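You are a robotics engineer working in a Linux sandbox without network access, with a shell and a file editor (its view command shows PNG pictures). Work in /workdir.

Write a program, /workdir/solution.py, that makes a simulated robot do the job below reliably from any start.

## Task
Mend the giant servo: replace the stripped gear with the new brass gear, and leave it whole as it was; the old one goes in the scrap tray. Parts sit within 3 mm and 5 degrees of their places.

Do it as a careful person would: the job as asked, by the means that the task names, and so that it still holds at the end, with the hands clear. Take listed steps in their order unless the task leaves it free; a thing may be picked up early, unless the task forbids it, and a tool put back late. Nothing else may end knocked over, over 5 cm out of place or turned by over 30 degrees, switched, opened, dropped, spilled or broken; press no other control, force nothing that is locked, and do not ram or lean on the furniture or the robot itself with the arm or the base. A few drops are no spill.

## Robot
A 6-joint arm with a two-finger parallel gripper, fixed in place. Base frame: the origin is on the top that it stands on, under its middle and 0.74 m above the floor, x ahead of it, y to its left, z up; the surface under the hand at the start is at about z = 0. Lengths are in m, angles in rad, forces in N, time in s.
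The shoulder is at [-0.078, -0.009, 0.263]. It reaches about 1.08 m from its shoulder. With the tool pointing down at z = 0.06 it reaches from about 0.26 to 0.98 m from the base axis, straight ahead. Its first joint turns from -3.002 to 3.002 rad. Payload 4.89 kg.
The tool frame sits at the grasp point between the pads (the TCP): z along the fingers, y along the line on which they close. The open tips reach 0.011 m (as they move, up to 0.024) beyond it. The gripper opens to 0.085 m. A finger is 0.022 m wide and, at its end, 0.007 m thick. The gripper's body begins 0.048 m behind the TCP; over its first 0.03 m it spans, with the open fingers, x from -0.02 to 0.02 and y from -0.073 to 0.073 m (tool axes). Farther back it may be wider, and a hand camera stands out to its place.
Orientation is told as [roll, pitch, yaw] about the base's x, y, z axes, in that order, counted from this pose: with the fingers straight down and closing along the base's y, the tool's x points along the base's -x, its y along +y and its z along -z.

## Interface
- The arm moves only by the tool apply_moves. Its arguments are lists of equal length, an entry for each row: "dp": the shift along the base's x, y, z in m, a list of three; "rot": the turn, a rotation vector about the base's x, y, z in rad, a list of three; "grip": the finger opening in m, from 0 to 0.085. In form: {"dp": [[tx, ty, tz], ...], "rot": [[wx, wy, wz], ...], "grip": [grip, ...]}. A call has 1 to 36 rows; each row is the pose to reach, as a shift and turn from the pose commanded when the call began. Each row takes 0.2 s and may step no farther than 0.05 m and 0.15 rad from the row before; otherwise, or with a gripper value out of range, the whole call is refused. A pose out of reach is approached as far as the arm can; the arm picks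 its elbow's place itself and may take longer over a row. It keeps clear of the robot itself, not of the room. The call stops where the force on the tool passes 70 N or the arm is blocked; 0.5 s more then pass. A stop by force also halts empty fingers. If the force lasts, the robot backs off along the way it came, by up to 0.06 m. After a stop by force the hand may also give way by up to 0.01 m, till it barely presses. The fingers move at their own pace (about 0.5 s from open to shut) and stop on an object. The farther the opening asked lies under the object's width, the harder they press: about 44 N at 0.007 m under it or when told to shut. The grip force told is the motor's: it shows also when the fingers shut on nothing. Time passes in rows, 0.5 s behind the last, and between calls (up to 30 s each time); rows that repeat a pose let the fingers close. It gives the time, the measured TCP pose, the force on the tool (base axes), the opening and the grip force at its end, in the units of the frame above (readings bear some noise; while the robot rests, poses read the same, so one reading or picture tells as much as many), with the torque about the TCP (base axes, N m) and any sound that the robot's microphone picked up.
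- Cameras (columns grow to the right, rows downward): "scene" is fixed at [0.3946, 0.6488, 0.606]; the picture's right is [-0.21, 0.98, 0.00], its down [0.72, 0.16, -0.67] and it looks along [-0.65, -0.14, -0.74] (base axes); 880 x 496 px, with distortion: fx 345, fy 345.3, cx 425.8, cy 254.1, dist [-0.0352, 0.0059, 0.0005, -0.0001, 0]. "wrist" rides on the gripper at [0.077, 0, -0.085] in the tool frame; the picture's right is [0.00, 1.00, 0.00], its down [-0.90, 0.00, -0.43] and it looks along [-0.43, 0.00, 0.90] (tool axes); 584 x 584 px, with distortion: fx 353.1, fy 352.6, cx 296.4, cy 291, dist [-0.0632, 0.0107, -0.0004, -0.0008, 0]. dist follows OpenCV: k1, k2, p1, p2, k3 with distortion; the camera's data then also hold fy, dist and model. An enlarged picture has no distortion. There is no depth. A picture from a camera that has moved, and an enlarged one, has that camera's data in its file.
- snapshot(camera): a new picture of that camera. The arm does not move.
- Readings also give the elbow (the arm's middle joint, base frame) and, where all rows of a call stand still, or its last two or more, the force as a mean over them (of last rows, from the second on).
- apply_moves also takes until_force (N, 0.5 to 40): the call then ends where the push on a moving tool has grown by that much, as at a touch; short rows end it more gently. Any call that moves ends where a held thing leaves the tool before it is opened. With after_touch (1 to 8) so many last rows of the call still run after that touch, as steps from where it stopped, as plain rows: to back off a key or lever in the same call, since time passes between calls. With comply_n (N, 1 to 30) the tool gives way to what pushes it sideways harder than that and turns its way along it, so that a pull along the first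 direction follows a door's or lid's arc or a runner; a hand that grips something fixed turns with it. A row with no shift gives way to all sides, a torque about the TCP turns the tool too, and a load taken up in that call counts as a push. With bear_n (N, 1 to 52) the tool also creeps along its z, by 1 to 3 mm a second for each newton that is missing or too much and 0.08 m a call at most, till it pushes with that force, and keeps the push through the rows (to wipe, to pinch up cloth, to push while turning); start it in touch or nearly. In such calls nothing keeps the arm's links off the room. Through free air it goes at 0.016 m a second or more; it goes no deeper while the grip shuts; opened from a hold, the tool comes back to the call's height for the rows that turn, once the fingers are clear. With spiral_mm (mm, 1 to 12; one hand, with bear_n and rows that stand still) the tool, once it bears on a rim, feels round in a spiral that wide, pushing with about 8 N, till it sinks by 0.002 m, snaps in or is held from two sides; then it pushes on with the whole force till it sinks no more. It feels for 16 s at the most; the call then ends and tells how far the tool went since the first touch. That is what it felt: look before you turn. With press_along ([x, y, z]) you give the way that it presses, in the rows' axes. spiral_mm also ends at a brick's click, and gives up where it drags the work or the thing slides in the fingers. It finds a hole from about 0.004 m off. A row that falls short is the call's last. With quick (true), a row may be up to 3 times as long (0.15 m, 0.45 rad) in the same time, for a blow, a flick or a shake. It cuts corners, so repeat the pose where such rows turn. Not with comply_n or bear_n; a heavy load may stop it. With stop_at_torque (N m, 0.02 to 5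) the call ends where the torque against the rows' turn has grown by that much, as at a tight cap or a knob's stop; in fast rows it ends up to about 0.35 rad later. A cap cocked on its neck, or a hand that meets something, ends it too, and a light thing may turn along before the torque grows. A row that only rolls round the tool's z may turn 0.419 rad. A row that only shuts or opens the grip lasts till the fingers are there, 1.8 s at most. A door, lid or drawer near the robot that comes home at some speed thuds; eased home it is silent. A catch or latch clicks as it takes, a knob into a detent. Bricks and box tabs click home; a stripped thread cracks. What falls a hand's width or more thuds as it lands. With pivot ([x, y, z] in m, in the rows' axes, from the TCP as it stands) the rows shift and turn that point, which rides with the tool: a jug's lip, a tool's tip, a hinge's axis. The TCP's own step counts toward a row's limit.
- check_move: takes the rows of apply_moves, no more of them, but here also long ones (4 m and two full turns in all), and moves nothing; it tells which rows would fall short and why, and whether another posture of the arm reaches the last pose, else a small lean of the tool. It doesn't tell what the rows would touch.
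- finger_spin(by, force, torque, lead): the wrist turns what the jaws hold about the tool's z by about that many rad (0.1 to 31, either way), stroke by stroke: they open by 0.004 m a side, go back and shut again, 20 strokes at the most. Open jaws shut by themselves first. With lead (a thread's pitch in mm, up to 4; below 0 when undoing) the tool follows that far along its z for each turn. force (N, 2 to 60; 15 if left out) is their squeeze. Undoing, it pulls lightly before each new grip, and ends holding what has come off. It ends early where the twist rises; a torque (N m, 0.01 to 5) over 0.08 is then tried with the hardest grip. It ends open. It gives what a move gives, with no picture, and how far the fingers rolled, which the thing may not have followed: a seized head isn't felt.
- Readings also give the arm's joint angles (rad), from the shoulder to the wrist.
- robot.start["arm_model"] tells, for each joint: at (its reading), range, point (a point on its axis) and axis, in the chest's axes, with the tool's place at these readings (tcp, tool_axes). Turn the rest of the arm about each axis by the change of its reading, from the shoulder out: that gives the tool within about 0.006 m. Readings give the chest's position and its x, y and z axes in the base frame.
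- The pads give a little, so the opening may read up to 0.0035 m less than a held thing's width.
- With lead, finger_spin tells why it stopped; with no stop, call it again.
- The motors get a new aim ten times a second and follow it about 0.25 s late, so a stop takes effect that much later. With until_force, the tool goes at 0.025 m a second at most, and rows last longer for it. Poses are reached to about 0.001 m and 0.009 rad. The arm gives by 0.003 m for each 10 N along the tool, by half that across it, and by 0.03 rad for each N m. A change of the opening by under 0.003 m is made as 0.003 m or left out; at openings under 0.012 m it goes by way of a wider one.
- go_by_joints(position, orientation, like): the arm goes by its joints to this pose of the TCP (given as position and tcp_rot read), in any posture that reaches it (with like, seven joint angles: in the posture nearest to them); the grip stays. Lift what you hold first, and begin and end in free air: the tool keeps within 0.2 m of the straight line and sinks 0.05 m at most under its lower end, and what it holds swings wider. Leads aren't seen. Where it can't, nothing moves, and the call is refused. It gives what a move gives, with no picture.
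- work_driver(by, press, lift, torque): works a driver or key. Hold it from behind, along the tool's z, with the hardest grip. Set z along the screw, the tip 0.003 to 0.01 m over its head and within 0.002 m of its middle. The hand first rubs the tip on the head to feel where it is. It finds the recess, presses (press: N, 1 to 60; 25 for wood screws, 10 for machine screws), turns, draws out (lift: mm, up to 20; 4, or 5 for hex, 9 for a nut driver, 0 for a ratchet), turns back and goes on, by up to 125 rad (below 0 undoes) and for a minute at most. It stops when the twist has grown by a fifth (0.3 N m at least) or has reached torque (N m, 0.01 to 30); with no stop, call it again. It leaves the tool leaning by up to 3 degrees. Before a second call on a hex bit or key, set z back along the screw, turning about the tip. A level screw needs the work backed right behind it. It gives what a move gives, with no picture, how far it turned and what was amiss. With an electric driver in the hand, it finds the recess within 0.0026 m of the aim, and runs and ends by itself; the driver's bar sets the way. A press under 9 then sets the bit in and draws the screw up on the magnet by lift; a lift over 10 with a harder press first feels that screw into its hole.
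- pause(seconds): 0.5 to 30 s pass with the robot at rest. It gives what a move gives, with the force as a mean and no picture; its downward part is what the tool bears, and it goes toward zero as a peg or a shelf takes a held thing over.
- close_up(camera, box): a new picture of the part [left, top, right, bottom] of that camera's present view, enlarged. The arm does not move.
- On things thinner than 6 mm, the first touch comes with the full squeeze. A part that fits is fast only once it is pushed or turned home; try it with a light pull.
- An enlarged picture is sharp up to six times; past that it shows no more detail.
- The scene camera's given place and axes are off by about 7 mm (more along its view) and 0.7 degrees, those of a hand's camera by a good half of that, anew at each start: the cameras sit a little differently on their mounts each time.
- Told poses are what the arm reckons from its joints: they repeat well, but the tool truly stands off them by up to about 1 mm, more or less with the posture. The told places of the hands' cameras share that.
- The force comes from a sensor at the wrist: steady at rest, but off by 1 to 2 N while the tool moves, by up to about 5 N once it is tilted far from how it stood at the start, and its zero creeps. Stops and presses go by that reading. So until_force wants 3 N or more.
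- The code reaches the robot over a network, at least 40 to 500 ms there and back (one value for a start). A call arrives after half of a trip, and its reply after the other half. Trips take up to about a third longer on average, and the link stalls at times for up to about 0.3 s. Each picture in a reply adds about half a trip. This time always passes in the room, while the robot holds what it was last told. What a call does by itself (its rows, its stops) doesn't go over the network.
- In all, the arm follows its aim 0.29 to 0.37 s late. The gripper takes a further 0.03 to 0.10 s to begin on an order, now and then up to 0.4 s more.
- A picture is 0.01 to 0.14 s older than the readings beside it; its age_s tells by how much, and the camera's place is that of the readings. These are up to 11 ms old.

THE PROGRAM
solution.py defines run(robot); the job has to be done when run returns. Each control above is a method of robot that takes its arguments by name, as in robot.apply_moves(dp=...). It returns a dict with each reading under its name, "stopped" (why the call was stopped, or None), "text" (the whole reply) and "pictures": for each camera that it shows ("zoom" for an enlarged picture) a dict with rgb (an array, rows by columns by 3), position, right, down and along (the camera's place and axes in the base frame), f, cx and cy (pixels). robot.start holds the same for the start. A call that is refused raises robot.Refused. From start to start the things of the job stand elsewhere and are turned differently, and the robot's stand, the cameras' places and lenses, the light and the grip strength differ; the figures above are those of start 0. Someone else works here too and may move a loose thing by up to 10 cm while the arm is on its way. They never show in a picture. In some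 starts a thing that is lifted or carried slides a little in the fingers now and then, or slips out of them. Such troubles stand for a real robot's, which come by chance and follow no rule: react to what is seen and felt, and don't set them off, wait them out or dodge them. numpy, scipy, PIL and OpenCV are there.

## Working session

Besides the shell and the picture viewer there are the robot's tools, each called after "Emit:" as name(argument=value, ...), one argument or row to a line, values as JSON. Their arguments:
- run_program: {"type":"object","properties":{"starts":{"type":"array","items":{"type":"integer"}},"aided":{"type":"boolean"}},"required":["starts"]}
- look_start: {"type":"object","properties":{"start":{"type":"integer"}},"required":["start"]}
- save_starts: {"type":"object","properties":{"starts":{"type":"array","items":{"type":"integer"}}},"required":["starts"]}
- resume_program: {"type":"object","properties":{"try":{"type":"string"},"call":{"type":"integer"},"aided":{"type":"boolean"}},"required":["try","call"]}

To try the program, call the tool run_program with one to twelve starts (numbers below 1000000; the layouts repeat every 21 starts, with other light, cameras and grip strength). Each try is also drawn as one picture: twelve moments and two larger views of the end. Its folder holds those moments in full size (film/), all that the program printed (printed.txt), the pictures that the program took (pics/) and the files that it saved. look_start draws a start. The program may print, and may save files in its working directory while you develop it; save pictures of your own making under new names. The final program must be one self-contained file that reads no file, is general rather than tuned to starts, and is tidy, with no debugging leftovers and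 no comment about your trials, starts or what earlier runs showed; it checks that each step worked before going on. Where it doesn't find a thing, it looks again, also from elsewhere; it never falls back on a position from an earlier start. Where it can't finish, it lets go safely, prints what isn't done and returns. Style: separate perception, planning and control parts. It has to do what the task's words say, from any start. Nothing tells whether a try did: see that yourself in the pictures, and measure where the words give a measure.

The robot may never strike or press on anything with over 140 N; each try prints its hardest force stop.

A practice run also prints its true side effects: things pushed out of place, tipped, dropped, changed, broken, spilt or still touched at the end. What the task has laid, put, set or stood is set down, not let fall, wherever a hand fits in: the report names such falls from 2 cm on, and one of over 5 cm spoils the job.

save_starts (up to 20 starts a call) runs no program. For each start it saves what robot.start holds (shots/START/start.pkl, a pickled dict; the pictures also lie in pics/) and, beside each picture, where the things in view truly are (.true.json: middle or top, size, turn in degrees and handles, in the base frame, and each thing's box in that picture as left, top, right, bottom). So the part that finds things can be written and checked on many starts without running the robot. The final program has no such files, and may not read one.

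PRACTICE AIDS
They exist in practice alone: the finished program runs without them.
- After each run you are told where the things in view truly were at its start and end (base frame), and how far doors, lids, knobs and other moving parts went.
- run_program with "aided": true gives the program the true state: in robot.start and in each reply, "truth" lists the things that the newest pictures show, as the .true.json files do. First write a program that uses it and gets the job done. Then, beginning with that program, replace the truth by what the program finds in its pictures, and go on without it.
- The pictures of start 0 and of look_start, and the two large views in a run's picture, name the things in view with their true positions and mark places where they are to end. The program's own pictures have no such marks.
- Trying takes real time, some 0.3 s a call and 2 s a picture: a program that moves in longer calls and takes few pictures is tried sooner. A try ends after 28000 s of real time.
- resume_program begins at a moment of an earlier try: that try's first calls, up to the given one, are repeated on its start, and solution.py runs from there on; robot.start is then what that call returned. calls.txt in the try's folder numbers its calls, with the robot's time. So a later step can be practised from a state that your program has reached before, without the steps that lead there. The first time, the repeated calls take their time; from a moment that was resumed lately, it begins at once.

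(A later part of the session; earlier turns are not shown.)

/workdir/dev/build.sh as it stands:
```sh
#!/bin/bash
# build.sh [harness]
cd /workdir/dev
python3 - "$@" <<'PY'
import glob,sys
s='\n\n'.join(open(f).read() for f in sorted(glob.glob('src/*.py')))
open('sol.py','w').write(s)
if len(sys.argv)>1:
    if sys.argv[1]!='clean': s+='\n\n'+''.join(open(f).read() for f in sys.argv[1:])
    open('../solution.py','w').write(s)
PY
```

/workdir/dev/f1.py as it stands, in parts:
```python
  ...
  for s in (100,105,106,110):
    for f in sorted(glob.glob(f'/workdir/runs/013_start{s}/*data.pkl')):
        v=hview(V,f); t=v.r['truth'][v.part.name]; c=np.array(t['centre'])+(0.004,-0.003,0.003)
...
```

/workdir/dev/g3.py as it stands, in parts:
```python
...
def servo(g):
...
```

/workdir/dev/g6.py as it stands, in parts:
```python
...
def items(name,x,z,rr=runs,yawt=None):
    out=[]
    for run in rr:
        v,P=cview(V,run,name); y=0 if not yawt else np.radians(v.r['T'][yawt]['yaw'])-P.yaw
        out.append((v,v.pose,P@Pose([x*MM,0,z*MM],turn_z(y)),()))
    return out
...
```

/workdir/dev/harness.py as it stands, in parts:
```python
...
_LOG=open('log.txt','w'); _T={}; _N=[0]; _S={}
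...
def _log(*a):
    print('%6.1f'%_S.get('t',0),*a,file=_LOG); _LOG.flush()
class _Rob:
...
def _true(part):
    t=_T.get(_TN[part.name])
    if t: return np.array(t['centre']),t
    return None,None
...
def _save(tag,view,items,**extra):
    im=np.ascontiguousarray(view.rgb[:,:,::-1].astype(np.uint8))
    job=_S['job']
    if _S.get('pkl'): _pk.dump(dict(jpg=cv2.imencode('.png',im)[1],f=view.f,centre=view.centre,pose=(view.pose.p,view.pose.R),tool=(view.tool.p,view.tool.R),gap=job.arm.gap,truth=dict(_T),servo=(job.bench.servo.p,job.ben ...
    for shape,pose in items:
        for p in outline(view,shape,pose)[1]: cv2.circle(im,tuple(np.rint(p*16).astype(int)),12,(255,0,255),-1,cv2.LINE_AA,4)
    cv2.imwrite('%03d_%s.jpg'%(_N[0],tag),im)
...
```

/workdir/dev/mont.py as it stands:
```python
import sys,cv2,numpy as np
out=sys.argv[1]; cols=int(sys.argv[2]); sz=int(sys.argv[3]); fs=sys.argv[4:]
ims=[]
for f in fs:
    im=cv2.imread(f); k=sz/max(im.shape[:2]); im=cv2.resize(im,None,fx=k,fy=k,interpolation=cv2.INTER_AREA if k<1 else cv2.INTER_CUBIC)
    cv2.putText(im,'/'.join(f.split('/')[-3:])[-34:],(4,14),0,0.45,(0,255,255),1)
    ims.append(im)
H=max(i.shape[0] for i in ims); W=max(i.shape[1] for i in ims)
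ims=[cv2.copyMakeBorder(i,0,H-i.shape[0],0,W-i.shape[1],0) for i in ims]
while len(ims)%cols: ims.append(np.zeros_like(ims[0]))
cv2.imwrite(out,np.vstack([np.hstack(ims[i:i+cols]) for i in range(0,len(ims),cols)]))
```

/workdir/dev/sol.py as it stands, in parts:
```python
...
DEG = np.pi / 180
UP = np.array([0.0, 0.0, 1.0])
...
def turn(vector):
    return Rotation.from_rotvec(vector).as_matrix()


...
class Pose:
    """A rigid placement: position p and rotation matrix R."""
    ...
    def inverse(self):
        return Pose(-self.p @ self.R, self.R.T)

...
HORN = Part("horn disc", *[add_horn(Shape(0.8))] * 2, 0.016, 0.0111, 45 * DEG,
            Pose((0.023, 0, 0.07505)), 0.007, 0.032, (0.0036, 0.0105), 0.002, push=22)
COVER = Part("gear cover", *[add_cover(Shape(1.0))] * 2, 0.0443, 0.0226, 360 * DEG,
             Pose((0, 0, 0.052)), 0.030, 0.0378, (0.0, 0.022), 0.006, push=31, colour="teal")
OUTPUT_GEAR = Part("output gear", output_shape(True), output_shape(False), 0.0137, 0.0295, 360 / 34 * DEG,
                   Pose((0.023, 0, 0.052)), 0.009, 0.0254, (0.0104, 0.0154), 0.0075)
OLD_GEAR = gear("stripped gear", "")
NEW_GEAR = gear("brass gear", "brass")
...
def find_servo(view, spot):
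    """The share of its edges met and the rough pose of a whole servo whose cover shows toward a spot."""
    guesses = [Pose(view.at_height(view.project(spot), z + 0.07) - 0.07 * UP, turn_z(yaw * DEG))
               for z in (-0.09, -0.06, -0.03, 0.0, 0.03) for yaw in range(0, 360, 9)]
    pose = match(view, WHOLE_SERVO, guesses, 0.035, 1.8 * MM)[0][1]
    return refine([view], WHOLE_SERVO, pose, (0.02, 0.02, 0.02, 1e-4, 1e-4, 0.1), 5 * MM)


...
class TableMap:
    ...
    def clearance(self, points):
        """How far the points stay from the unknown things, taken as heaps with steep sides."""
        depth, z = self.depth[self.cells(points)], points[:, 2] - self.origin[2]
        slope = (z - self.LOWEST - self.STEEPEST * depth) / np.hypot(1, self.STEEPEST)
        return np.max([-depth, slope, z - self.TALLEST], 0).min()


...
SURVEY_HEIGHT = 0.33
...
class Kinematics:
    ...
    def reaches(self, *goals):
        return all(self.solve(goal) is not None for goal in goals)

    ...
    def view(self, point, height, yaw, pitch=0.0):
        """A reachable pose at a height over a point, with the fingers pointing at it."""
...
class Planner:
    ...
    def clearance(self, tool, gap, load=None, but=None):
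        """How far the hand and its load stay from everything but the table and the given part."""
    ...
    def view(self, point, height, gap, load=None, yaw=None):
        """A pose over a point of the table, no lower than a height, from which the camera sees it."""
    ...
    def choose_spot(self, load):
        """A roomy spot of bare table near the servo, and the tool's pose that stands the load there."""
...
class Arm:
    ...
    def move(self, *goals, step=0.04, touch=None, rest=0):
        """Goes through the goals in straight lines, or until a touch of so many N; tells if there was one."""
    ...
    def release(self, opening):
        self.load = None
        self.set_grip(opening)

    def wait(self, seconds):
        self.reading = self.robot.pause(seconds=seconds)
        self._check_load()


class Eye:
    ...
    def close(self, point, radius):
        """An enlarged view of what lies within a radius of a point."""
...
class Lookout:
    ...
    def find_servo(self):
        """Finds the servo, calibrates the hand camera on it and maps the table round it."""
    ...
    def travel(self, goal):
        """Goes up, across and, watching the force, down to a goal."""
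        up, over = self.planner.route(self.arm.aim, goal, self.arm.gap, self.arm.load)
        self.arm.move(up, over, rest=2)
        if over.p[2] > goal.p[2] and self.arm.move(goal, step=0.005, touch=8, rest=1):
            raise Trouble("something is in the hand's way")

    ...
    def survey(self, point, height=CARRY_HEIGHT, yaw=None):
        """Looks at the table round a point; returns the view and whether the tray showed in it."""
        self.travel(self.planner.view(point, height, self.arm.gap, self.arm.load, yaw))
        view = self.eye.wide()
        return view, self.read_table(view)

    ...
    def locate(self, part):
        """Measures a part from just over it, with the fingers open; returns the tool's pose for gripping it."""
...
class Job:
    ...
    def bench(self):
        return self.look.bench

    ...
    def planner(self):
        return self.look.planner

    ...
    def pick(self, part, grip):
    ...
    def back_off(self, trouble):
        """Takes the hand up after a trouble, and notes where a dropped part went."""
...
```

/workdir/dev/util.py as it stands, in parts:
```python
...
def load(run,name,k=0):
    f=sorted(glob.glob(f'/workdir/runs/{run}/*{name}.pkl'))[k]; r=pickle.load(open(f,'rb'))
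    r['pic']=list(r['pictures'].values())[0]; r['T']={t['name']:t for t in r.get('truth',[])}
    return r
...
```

View /workdir/pics/a.png

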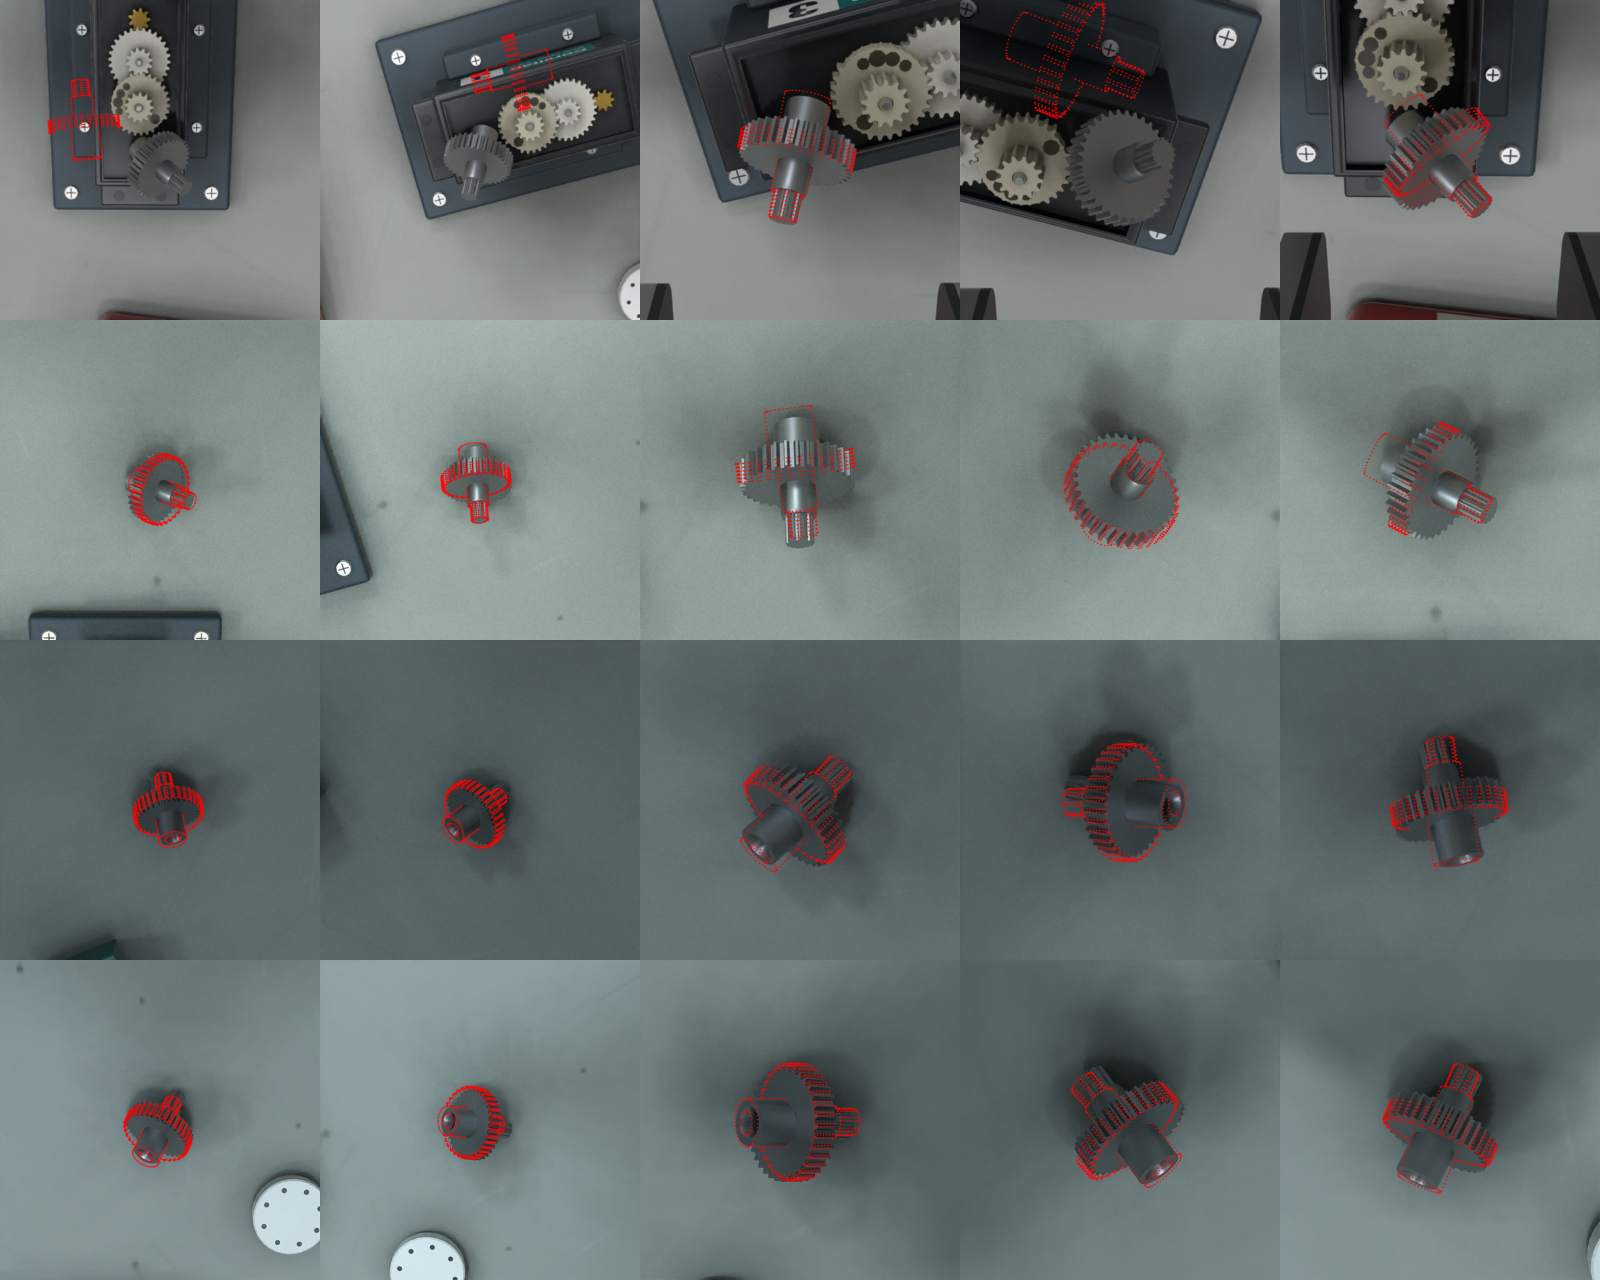

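```bash
cd /workdir/dev; cat > toss.py <<'E'

# ---- toss every part (practice only)
_RNG=np.random.default_rng()
def _views(job,part):
    look=job.look
    look.survey(job._at,SURVEY_HEIGHT)
    c,tr=_true(part); loc=job.bench.servo.inverse()(c)*1e3
    _log('LANDED',part.name,loc,'tilt',tr['tilt'])
    if np.linalg.norm(loc)>330: return
    for h,o in ((0.33,0),(0.16,-1.3),(0.16,1.3),(0.16,0)):
        try: look.travel(job.planner.view(c,h,job.arm.gap,None,job.planner.heading+o))
        except Trouble: continue
        v=look.eye.close(c+_RNG.normal(0,0.003,3),1.3*part.radius+(0.045 if h>0.3 else 0.03))
        _S['pkl']=True
        _save('data',v,[],part=part.name,bodies=[(p.name,q.p,q.R) for p,q in job.bench.places.items()],tray=(job.bench.tray.p,job.bench.tray.R) if job.bench.tray else None)
        _S['pkl']=False
def run(robot):
    rob=_Rob(robot); job=Job(rob); _S['job']=job; _S['pkl']=False
    try:
        job.look.find_servo(); arm=job.arm
        for part in (HORN,COVER,OUTPUT_GEAR,OLD_GEAR,NEW_GEAR):
            try:
                job.pick(part,job.look.locate(part))
                spot,tool=job.planner.choose_spot(arm.load)
                if _RNG.random()<0.25 and part not in (HORN,): spot=job.bench.servo((_RNG.uniform(-0.06,-0.02),_RNG.choice([-1,1])*_RNG.uniform(0.0,0.035),0))
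                top=Pose(spot+UP*0.2,tool.R); job.look.travel(top)
                for _ in range(200):
                    a=_RNG.uniform(0,2*np.pi); ang=_RNG.uniform(50,100)*DEG
                    g=Pose(spot+UP*_RNG.uniform(0.14,0.2),turn(np.array([np.cos(a),np.sin(a),0])*ang)@tool.R)
                    way=arm.kinematics.way(top,g,0.05,0.3)
                    if arm.kinematics.reaches(*way) and all(job.planner.clearance(t,0.06,arm.load)>0.02 for t in way) and all(job.bench.map.clearance(np.array([t((0,0,-0.3))]))>0.1 for t in way) and g((0,0,-0.3))[2]>job.bench.table+0.2: break
                else: g=top
                arm.move(g,rest=2); arm.release(min(0.085,part.opening+0.02)); arm.wait(2); arm.move(top)
                job._at=spot; _views(job,part)
            except Trouble as t:
                _log('TROUBLE',t); arm.release(0.085); job.back_off(t)
    except Exception: _tb.print_exc(file=_LOG); _LOG.flush(); print(_tb.format_exc()[-900:])
    print('t',_S['t'],'pics',_N[0],'cpu %.0f'%_time.process_time())
E
./build.sh harness.py toss.py
```

```text
(no output)
```

Emit:
run_program(
  starts=[0,1,2,3,4,5,7,8,9,10],
  aided=true,
)

```text
start 0: the program ran to its end; ended at 244 s after 132 calls; force stops 0; side effects: servo output on the floor; servo gear worn was dropped, not set down; picture: runs/017_start0/film.png
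truly, at the start (base frame, m): new brass gear middle [0.311, 0.573, 0.006], turned -136.0 degrees; gear cover middle [0.257, 0.52, 0.063], turned 90.0 degrees; horn disc middle [0.257, 0.543, 0.081], turned 90.0 degrees; scrap tray top [0.269, 0.705, 0.004], turned 106.0 degrees; servo leaflet middle [-0.062, 0.534, 0.133], turned 102.0 degrees
truly, at the end (base frame, m): new brass gear middle [0.145, 0.548, 0.008], turned 64.0 degrees; gear cover middle [0.256, 0.353, 0.011], turned 164.0 degrees; horn disc middle [0.103, 0.282, 0.006], turned -126.0 degrees; stripped gear middle [0.161, 0.474, 0.008], turned -64.0 degrees; scrap tray top [0.269, 0.705, 0.004], turned 106.0 degrees; servo leaflet middle [-0.062, 0.534, 0.133], turned 102.0 degrees; scrap tray middle [0.269, 0.705, 0.011], turned 106.0 degrees; rover aerial middle [0.205, 0.827, 0.044], turned 90.0 degrees; aerial block middle [0.205, 0.827, 0.007], turned 90.0 degrees; rover receiver middle [0.277, 0.833, 0.008], turned 80.0 degrees; rover wheel middle [0.26, 0.905, 0.032], turned -67.0 degrees; motor clamp middle [0.188, 0.931, 0.017], turned 90.0 degrees; thumb nut middle [0.138, 0.931, 0.012], turned 90.0 degrees; wheel rack middle [0.206, 0.931, 0.009], turned 90.0 degrees; rover wheel middle [0.26, 0.957, 0.032], turned -67.0 degrees
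t 244.1 pics 34 cpu 20

start 1: the program ran to its end; ended at 292 s after 139 calls; force stops 0; side effects: servo gear worn was dropped, not set down; pressed on wallx+ with the arm or base; picture: runs/017_start1/film.png
truly, at the start (base frame, m): new brass gear middle [0.505, -0.003, 0.006], turned 10.0 degrees; gear cover middle [0.52, -0.057, 0.063], turned 0.0 degrees; horn disc middle [0.543, -0.057, 0.081], turned 0.0 degrees; scrap tray top [0.651, 0.003, 0.004], turned -83.0 degrees; servo leaflet middle [0.51, 0.215, 0.133], turned -3.0 degrees
truly, at the end (base frame, m): new brass gear middle [0.218, -0.023, 0.011], turned 2.0 degrees; output gear middle [0.578, 0.089, 0.013], turned 126.0 degrees; gear cover middle [0.309, -0.071, 0.011], turned 2.0 degrees; horn disc middle [0.411, 0.103, 0.006], turned -34.0 degrees; stripped gear middle [0.407, 0.057, 0.007], turned -68.0 degrees; scrap tray top [0.651, 0.003, 0.004], turned -83.0 degrees; servo leaflet middle [0.51, 0.215, 0.133], turned -3.0 degrees
t 290.7 pics 38 cpu 21

start 2: the program ran to its end; ended at 249 s after 129 calls; force stops 0; side effects: servo output on the floor; servo horn on the floor; servo gear worn was dropped, not set down; picture: runs/017_start2/film.png
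truly, at the start (base frame, m): new brass gear middle [0.777, -0.653, -0.054], turned 177.0 degrees; gear cover middle [0.693, -0.57, 0.003], turned -90.0 degrees; horn disc middle [0.693, -0.593, 0.021], turned -90.0 degrees; scrap tray top [0.595, -0.714, -0.056], turned -127.0 degrees
truly, at the end (base frame, m): new brass gear middle [0.557, -0.612, -0.054], turned 58.0 degrees; gear cover middle [0.617, -0.467, -0.049], turned 45.0 degrees; stripped gear middle [0.584, -0.595, -0.054], turned -89.0 degrees; scrap tray top [0.595, -0.714, -0.056], turned -127.0 degrees; scrap tray middle [0.595, -0.714, -0.049], turned -127.0 degrees; rover receiver middle [0.673, -0.883, -0.052], turned -100.0 degrees; rover aerial middle [0.745, -0.877, -0.016], turned -90.0 degrees; aerial block middle [0.745, -0.877, -0.053], turned -90.0 degrees; rover wheel middle [0.69, -0.955, -0.028], turned 113.0 degrees; servo leaflet middle [0.969, -0.61, 0.073], turned -103.0 degrees; rover wheel middle [0.69, -1.007, -0.028], turned 113.0 degrees; wheel rack middle [0.744, -0.981, -0.051], turned -90.0 degrees; motor clamp middle [0.762, -0.981, -0.043], turned -90.0 degrees
t 248.2 pics 35 cpu 19

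start 3: the program ran to its end; ended at 282 s after 138 calls; force stops 0; side effects: servo output on the floor; servo gear worn was dropped, not set down; picture: runs/017_start3/film.png
truly, at the start (base frame, m): new brass gear middle [0.702, -0.487, -0.054], turned 63.0 degrees; gear cover middle [0.693, -0.57, 0.003], turned -90.0 degrees; horn disc middle [0.693, -0.593, 0.021], turned -90.0 degrees; scrap tray top [0.654, -0.735, -0.056], turned -122.0 degrees
truly, at the end (base frame, m): new brass gear middle [0.629, -0.502, -0.054], turned -93.0 degrees; output gear middle [-1.287, -1.088, -0.787], turned -16.0 degrees; gear cover middle [0.72, -0.429, -0.049], turned -148.0 degrees; horn disc middle [0.609, -0.571, -0.054], turned -15.0 degrees; stripped gear middle [0.613, -0.673, -0.054], turned 143.0 degrees; scrap tray top [0.654, -0.735, -0.056], turned -122.0 degrees; scrap tray middle [0.654, -0.735, -0.049], turned -122.0 degrees; servo leaflet middle [1.001, -0.541, 0.073], turned -85.0 degrees; rover receiver middle [0.673, -0.883, -0.052], turned -100.0 degrees; aerial block middle [0.745, -0.877, -0.053], turned -90.0 degrees
t 281.3 pics 39 cpu 17

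start 4: the program ran to its end; ended at 273 s after 148 calls; force stops 0; side effects: servo gear worn was dropped, not set down; picture: runs/017_start4/film.png
truly, at the start (base frame, m): new brass gear middle [0.593, -0.641, -0.054], turned -7.0 degrees; gear cover middle [0.693, -0.57, 0.003], turned -90.0 degrees; horn disc middle [0.693, -0.593, 0.021], turned -90.0 degrees; scrap tray top [0.704, -0.753, -0.056], turned -71.0 degrees
truly, at the end (base frame, m): new brass gear middle [0.816, -0.345, -0.052], turned 42.0 degrees; output gear middle [0.722, -0.523, -0.039], turned -96.0 degrees; gear cover middle [0.882, -0.424, -0.049], turned -149.0 degrees; horn disc middle [0.604, -0.433, -0.054], turned 83.0 degrees; stripped gear middle [0.794, -0.572, -0.052], turned -8.0 degrees; scrap tray top [0.704, -0.753, -0.056], turned -71.0 degrees; servo leaflet middle [0.998, -0.671, 0.073], turned -86.0 degrees
t 272.4 pics 43 cpu 16

start 5: the program ran to its end; ended at 250 s after 135 calls; force stops 0; side effects: servo gear worn was dropped, not set down; picture: runs/017_start5/film.png
truly, at the start (base frame, m): new brass gear middle [0.593, -0.29, 0.006], turned -19.0 degrees; gear cover middle [0.52, -0.157, 0.063], turned 0.0 degrees; horn disc middle [0.543, -0.157, 0.081], turned 0.0 degrees; scrap tray top [0.634, -0.17, 0.004], turned -98.0 degrees; servo leaflet middle [0.587, 0.074, 0.133], turned 0.0 degrees; rover aerial middle [0.827, -0.105, 0.044], turned 0.0 degrees; scrap tray middle [0.634, -0.17, 0.011], turned -98.0 degrees; aerial block middle [0.827, -0.105, 0.007], turned 0.0 degrees
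truly, at the end (base frame, m): new brass gear middle [0.413, -0.139, 0.006], turned -65.0 degrees; output gear middle [0.374, -0.169, 0.014], turned -32.0 degrees; gear cover middle [0.457, -0.244, 0.011], turned -64.0 degrees; horn disc middle [0.501, -0.236, 0.006], turned -14.0 degrees; stripped gear middle [0.335, -0.117, 0.006], turned -173.0 degrees; scrap tray top [0.634, -0.17, 0.004], turned -98.0 degrees; scrap tray middle [0.634, -0.17, 0.011], turned -98.0 degrees; servo leaflet middle [0.587, 0.074, 0.133], turned 0.0 degrees; rover aerial middle [0.827, -0.105, 0.044], turned 0.0 degrees; aerial block middle [0.827, -0.105, 0.007], turned 0.0 degrees; rover receiver middle [0.833, -0.177, 0.008], turned -10.0 degrees
t 249.6 pics 38 cpu 19

start 7: the program ran to its end; ended at 233 s after 138 calls; force stops 0; side effects: servo horn on the floor; servo gear worn was dropped, not set down; picture: runs/017_start7/film.png
truly, at the start (base frame, m): new brass gear middle [0.576, -0.561, -0.054], turned 93.0 degrees; gear cover middle [0.693, -0.57, 0.003], turned -90.0 degrees; horn disc middle [0.693, -0.593, 0.021], turned -90.0 degrees; scrap tray top [0.624, -0.771, -0.056], turned -178.0 degrees
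truly, at the end (base frame, m): new brass gear middle [0.577, -0.448, -0.052], turned -42.0 degrees; output gear middle [0.692, -0.412, -0.049], turned 50.0 degrees; gear cover middle [0.541, -0.516, -0.049], turned -173.0 degrees; stripped gear middle [0.687, -0.454, -0.049], turned 78.0 degrees; scrap tray top [0.624, -0.771, -0.056], turned -178.0 degrees; scrap tray middle [0.624, -0.771, -0.049], turned -178.0 degrees; servo leaflet middle [0.954, -0.465, 0.073], turned -78.0 degrees
t 233.2 pics 39 cpu 19

start 8: the program ran to its end; ended at 259 s after 155 calls; force stops 0; side effects: servo gear worn was dropped, not set down; picture: runs/017_start8/film.png
truly, at the start (base frame, m): new brass gear middle [0.479, -0.499, -0.054], turned 3.0 degrees; gear cover middle [0.593, -0.57, 0.003], turned -90.0 degrees; horn disc middle [0.593, -0.593, 0.021], turned -90.0 degrees; scrap tray top [0.676, -0.642, -0.056], turned 62.0 degrees
truly, at the end (base frame, m): new brass gear middle [0.779, -0.649, -0.054], turned 176.0 degrees; output gear middle [0.556, -0.411, -0.049], turned 180.0 degrees; gear cover middle [0.412, -0.513, -0.045], turned -118.0 degrees; horn disc middle [0.437, -0.532, -0.054], turned -152.0 degrees; stripped gear middle [0.547, -0.489, -0.054], turned -61.0 degrees; scrap tray top [0.676, -0.642, -0.056], turned 62.0 degrees; scrap tray middle [0.676, -0.642, -0.049], turned 62.0 degrees; servo leaflet middle [0.91, -0.696, 0.073], turned -105.0 degrees; rover aerial middle [0.645, -0.877, -0.016], turned -90.0 degrees; aerial block middle [0.645, -0.877, -0.053], turned -90.0 degrees; rover receiver middle [0.573, -0.883, -0.052], turned -100.0 degrees; thumb nut middle [0.712, -0.981, -0.048], turned -90.0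 degrees; rover wheel middle [0.59, -0.955, -0.028], turned 113.0 degrees; motor clamp middle [0.662, -0.981, -0.043], turned -90.0 degrees; wheel rack middle [0.644, -0.981, -0.051], turned -90.0 degrees; rover wheel middle [0.59, -1.007, -0.028], turned 113.0 degrees
t 258.8 pics 48 cpu 23

start 9: the program ran to its end; ended at 228 s after 139 calls; force stops 0; side effects: servo gear worn was dropped, not set down; picture: runs/017_start9/film.png
truly, at the start (base frame, m): new brass gear middle [0.605, -0.707, -0.054], turned -79.0 degrees; gear cover middle [0.693, -0.57, 0.003], turned -90.0 degrees; horn disc middle [0.693, -0.593, 0.021], turned -90.0 degrees; scrap tray top [0.762, -0.741, -0.056], turned 3.0 degrees
truly, at the end (base frame, m): new brass gear middle [0.791, -0.409, -0.052], turned -75.0 degrees; gear cover middle [0.617, -0.556, -0.049], turned -76.0 degrees; horn disc middle [0.617, -0.325, -0.054], turned 94.0 degrees; stripped gear middle [0.648, -0.436, -0.054], turned -92.0 degrees; scrap tray top [0.762, -0.741, -0.056], turned 3.0 degrees; servo leaflet middle [0.966, -0.517, 0.073], turned -98.0 degrees; scrap tray middle [0.762, -0.741, -0.049], turned 3.0 degrees
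t 228.2 pics 39 cpu 18

start 10: the program ran to its end; ended at 259 s after 148 calls; force stops 0; side effects: servo gear worn on the floor; servo gear worn was dropped, not set down; picture: runs/017_start10/film.png
truly, at the start (base frame, m): new brass gear middle [0.749, -0.604, -0.054], turned -45.0 degrees; gear cover middle [0.693, -0.57, 0.003], turned -90.0 degrees; horn disc middle [0.693, -0.593, 0.021], turned -90.0 degrees; scrap tray top [0.771, -0.74, -0.056], turned -36.0 degrees
truly, at the end (base frame, m): new brass gear middle [0.552, -0.56, -0.053], turned 168.0 degrees; output gear middle [0.481, -0.576, -0.047], turned 90.0 degrees; gear cover middle [0.633, -0.486, -0.049], turned -142.0 degrees; horn disc middle [0.633, -0.559, -0.054], turned 155.0 degrees; stripped gear middle [0.34, -0.697, -0.793], turned -20.0 degrees; scrap tray top [0.771, -0.74, -0.056], turned -36.0 degrees; scrap tray middle [0.771, -0.74, -0.049], turned -36.0 degrees; rover receiver middle [0.673, -0.883, -0.052], turned -100.0 degrees; rover aerial middle [0.745, -0.877, -0.016], turned -90.0 degrees; aerial block middle [0.745, -0.877, -0.053], turned -90.0 degrees; rover wheel middle [0.69, -0.955, -0.028], turned 113.0 degrees; servo leaflet middle [0.999, -0.577, 0.073], turned -94.0 degrees
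t 259.1 pics 45 cpu 22
```

```bash
cd /workdir; for s in 0 1 2 3 4 5 7 8 9 10; do echo == $s; grep -e LANDED -e TROUBLE runs/017_start$s/log.txt | cut -c8-110; done; python3 - <<'E'
import glob,pickle,subprocess
fs=[]
for d in sorted(glob.glob('/workdir/runs/017_start*')):
    last={}
    for f in sorted(glob.glob(d+'/*data.pkl')):
        r=pickle.load(open(f,'rb')); last[r['part']]=f.replace('.pkl','.jpg')
    fs+=last.values()
print(len(fs)); subprocess.run(['python3','/workdir/dev/mont.py','/workdir/pics/a.png','8','200']+fs)
E
```

```text
== 0
LANDED horn disc [-238.19  153.49    5.87] tilt 180
LANDED gear cover [-166.93    0.61   10.87] tilt 180
LANDED output gear [-1340.48 -2647.37  -729.14] tilt 126
LANDED stripped gear [-46.09  95.81   7.87] tilt 126
LANDED brass gear [ 27.88 111.93   7.86] tilt 125
== 1
LANDED horn disc [-110.07  159.35    6.31] tilt 0
LANDED gear cover [-211.05  -15.24   11.32] tilt 0
LANDED output gear [ 57.01 146.34  13.31] tilt 50
LANDED stripped gear [-113.8   113.33    7.31] tilt 128
LANDED brass gear [-302.33   32.22   11.32] tilt 90
== 2
LANDED horn disc [-486.25 -546.53 -733.82] tilt 180
LANDED gear cover [-103.5   -75.94   11.17] tilt 180
LANDED output gear [-710.72  407.3  -726.82] tilt 50
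LANDED stripped gear [  24.38 -109.42    6.17] tilt 0
LANDED brass gear [  41.28 -136.48    6.17] tilt 0
== 3
LANDED horn disc [  3.79 -79.44   6.69] tilt 0
LANDED gear cover [-140.53   27.49   11.69] tilt 0
LANDED output gear [  532.1 -1891.9  -726.3] tilt 90
LANDED stripped gear [102.78 -81.08   6.69] tilt 0
LANDED brass gear [-68.12 -63.98   6.69] tilt 0
== 4
LANDED horn disc [-137.28  -88.      6.57] tilt 180
LANDED gear cover [-146.47  189.99   11.57] tilt 180
LANDED output gear [-55.36  30.05  21.57] tilt 50
LANDED stripped gear [  1.59 102.09   8.57] tilt 125
LANDED brass gear [-225.43  123.94    8.58] tilt 127
== 5
TROUBLE the horn disc slipped out of the fingers
TROUBLE the horn disc slipped out of the fingers [([0.498, -0.237, 0.006], 0)] [ 479.4 -256.8  199.4]
LANDED gear cover [-63.39 -86.81  11.37] tilt 180
LANDED output gear [-145.81  -11.18   14.37] tilt 75
LANDED stripped gear [-184.41   41.12    6.37] tilt 0
LANDED brass gear [-106.58   18.52    6.37] tilt 0
== 7
LANDED horn disc [   21.29 -2593.11  -724.54] tilt 90
LANDED gear cover [ -54.81 -151.93   10.48] tilt 180
LANDED output gear [-158.45   -0.68   10.49] tilt 126
LANDED stripped gear [-116.46   -5.78   10.49] tilt 90
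LANDED brass gear [-122.72 -115.76    7.48] tilt 125
== 8
LANDED horn disc [ -38.99 -156.      6.05] tilt 180
LANDED gear cover [ -56.95 -181.03   15.05] tilt 165
LANDED output gear [-159.17  -37.18   11.05] tilt 126
LANDED stripped gear [-81.15 -46.06   6.05] tilt 0
LANDED brass gear [ 78.5  186.17   6.06] tilt 0
== 9
LANDED horn disc [-245.86  -72.72    7.21] tilt 180
LANDED gear cover [-14.9  -76.86  12.21] tilt 180
LANDED output gear [-423.43    8.47   14.21] tilt 50
LANDED stripped gear [-134.32  -43.72    7.21] tilt 0
LANDED brass gear [-158.76   99.74    9.21] tilt 126
== 10
LANDED horn disc [-12.05 -59.92   5.76] tilt 0
LANDED gear cover [-85.05 -59.13  10.76] tilt 180
LANDED output gear [   3.3  -212.1    12.76] tilt 50
LANDED stripped gear [ 122.76 -354.39 -733.24] tilt 128
LANDED brass gear [ -11.93 -140.93    6.76] tilt 128
40
```

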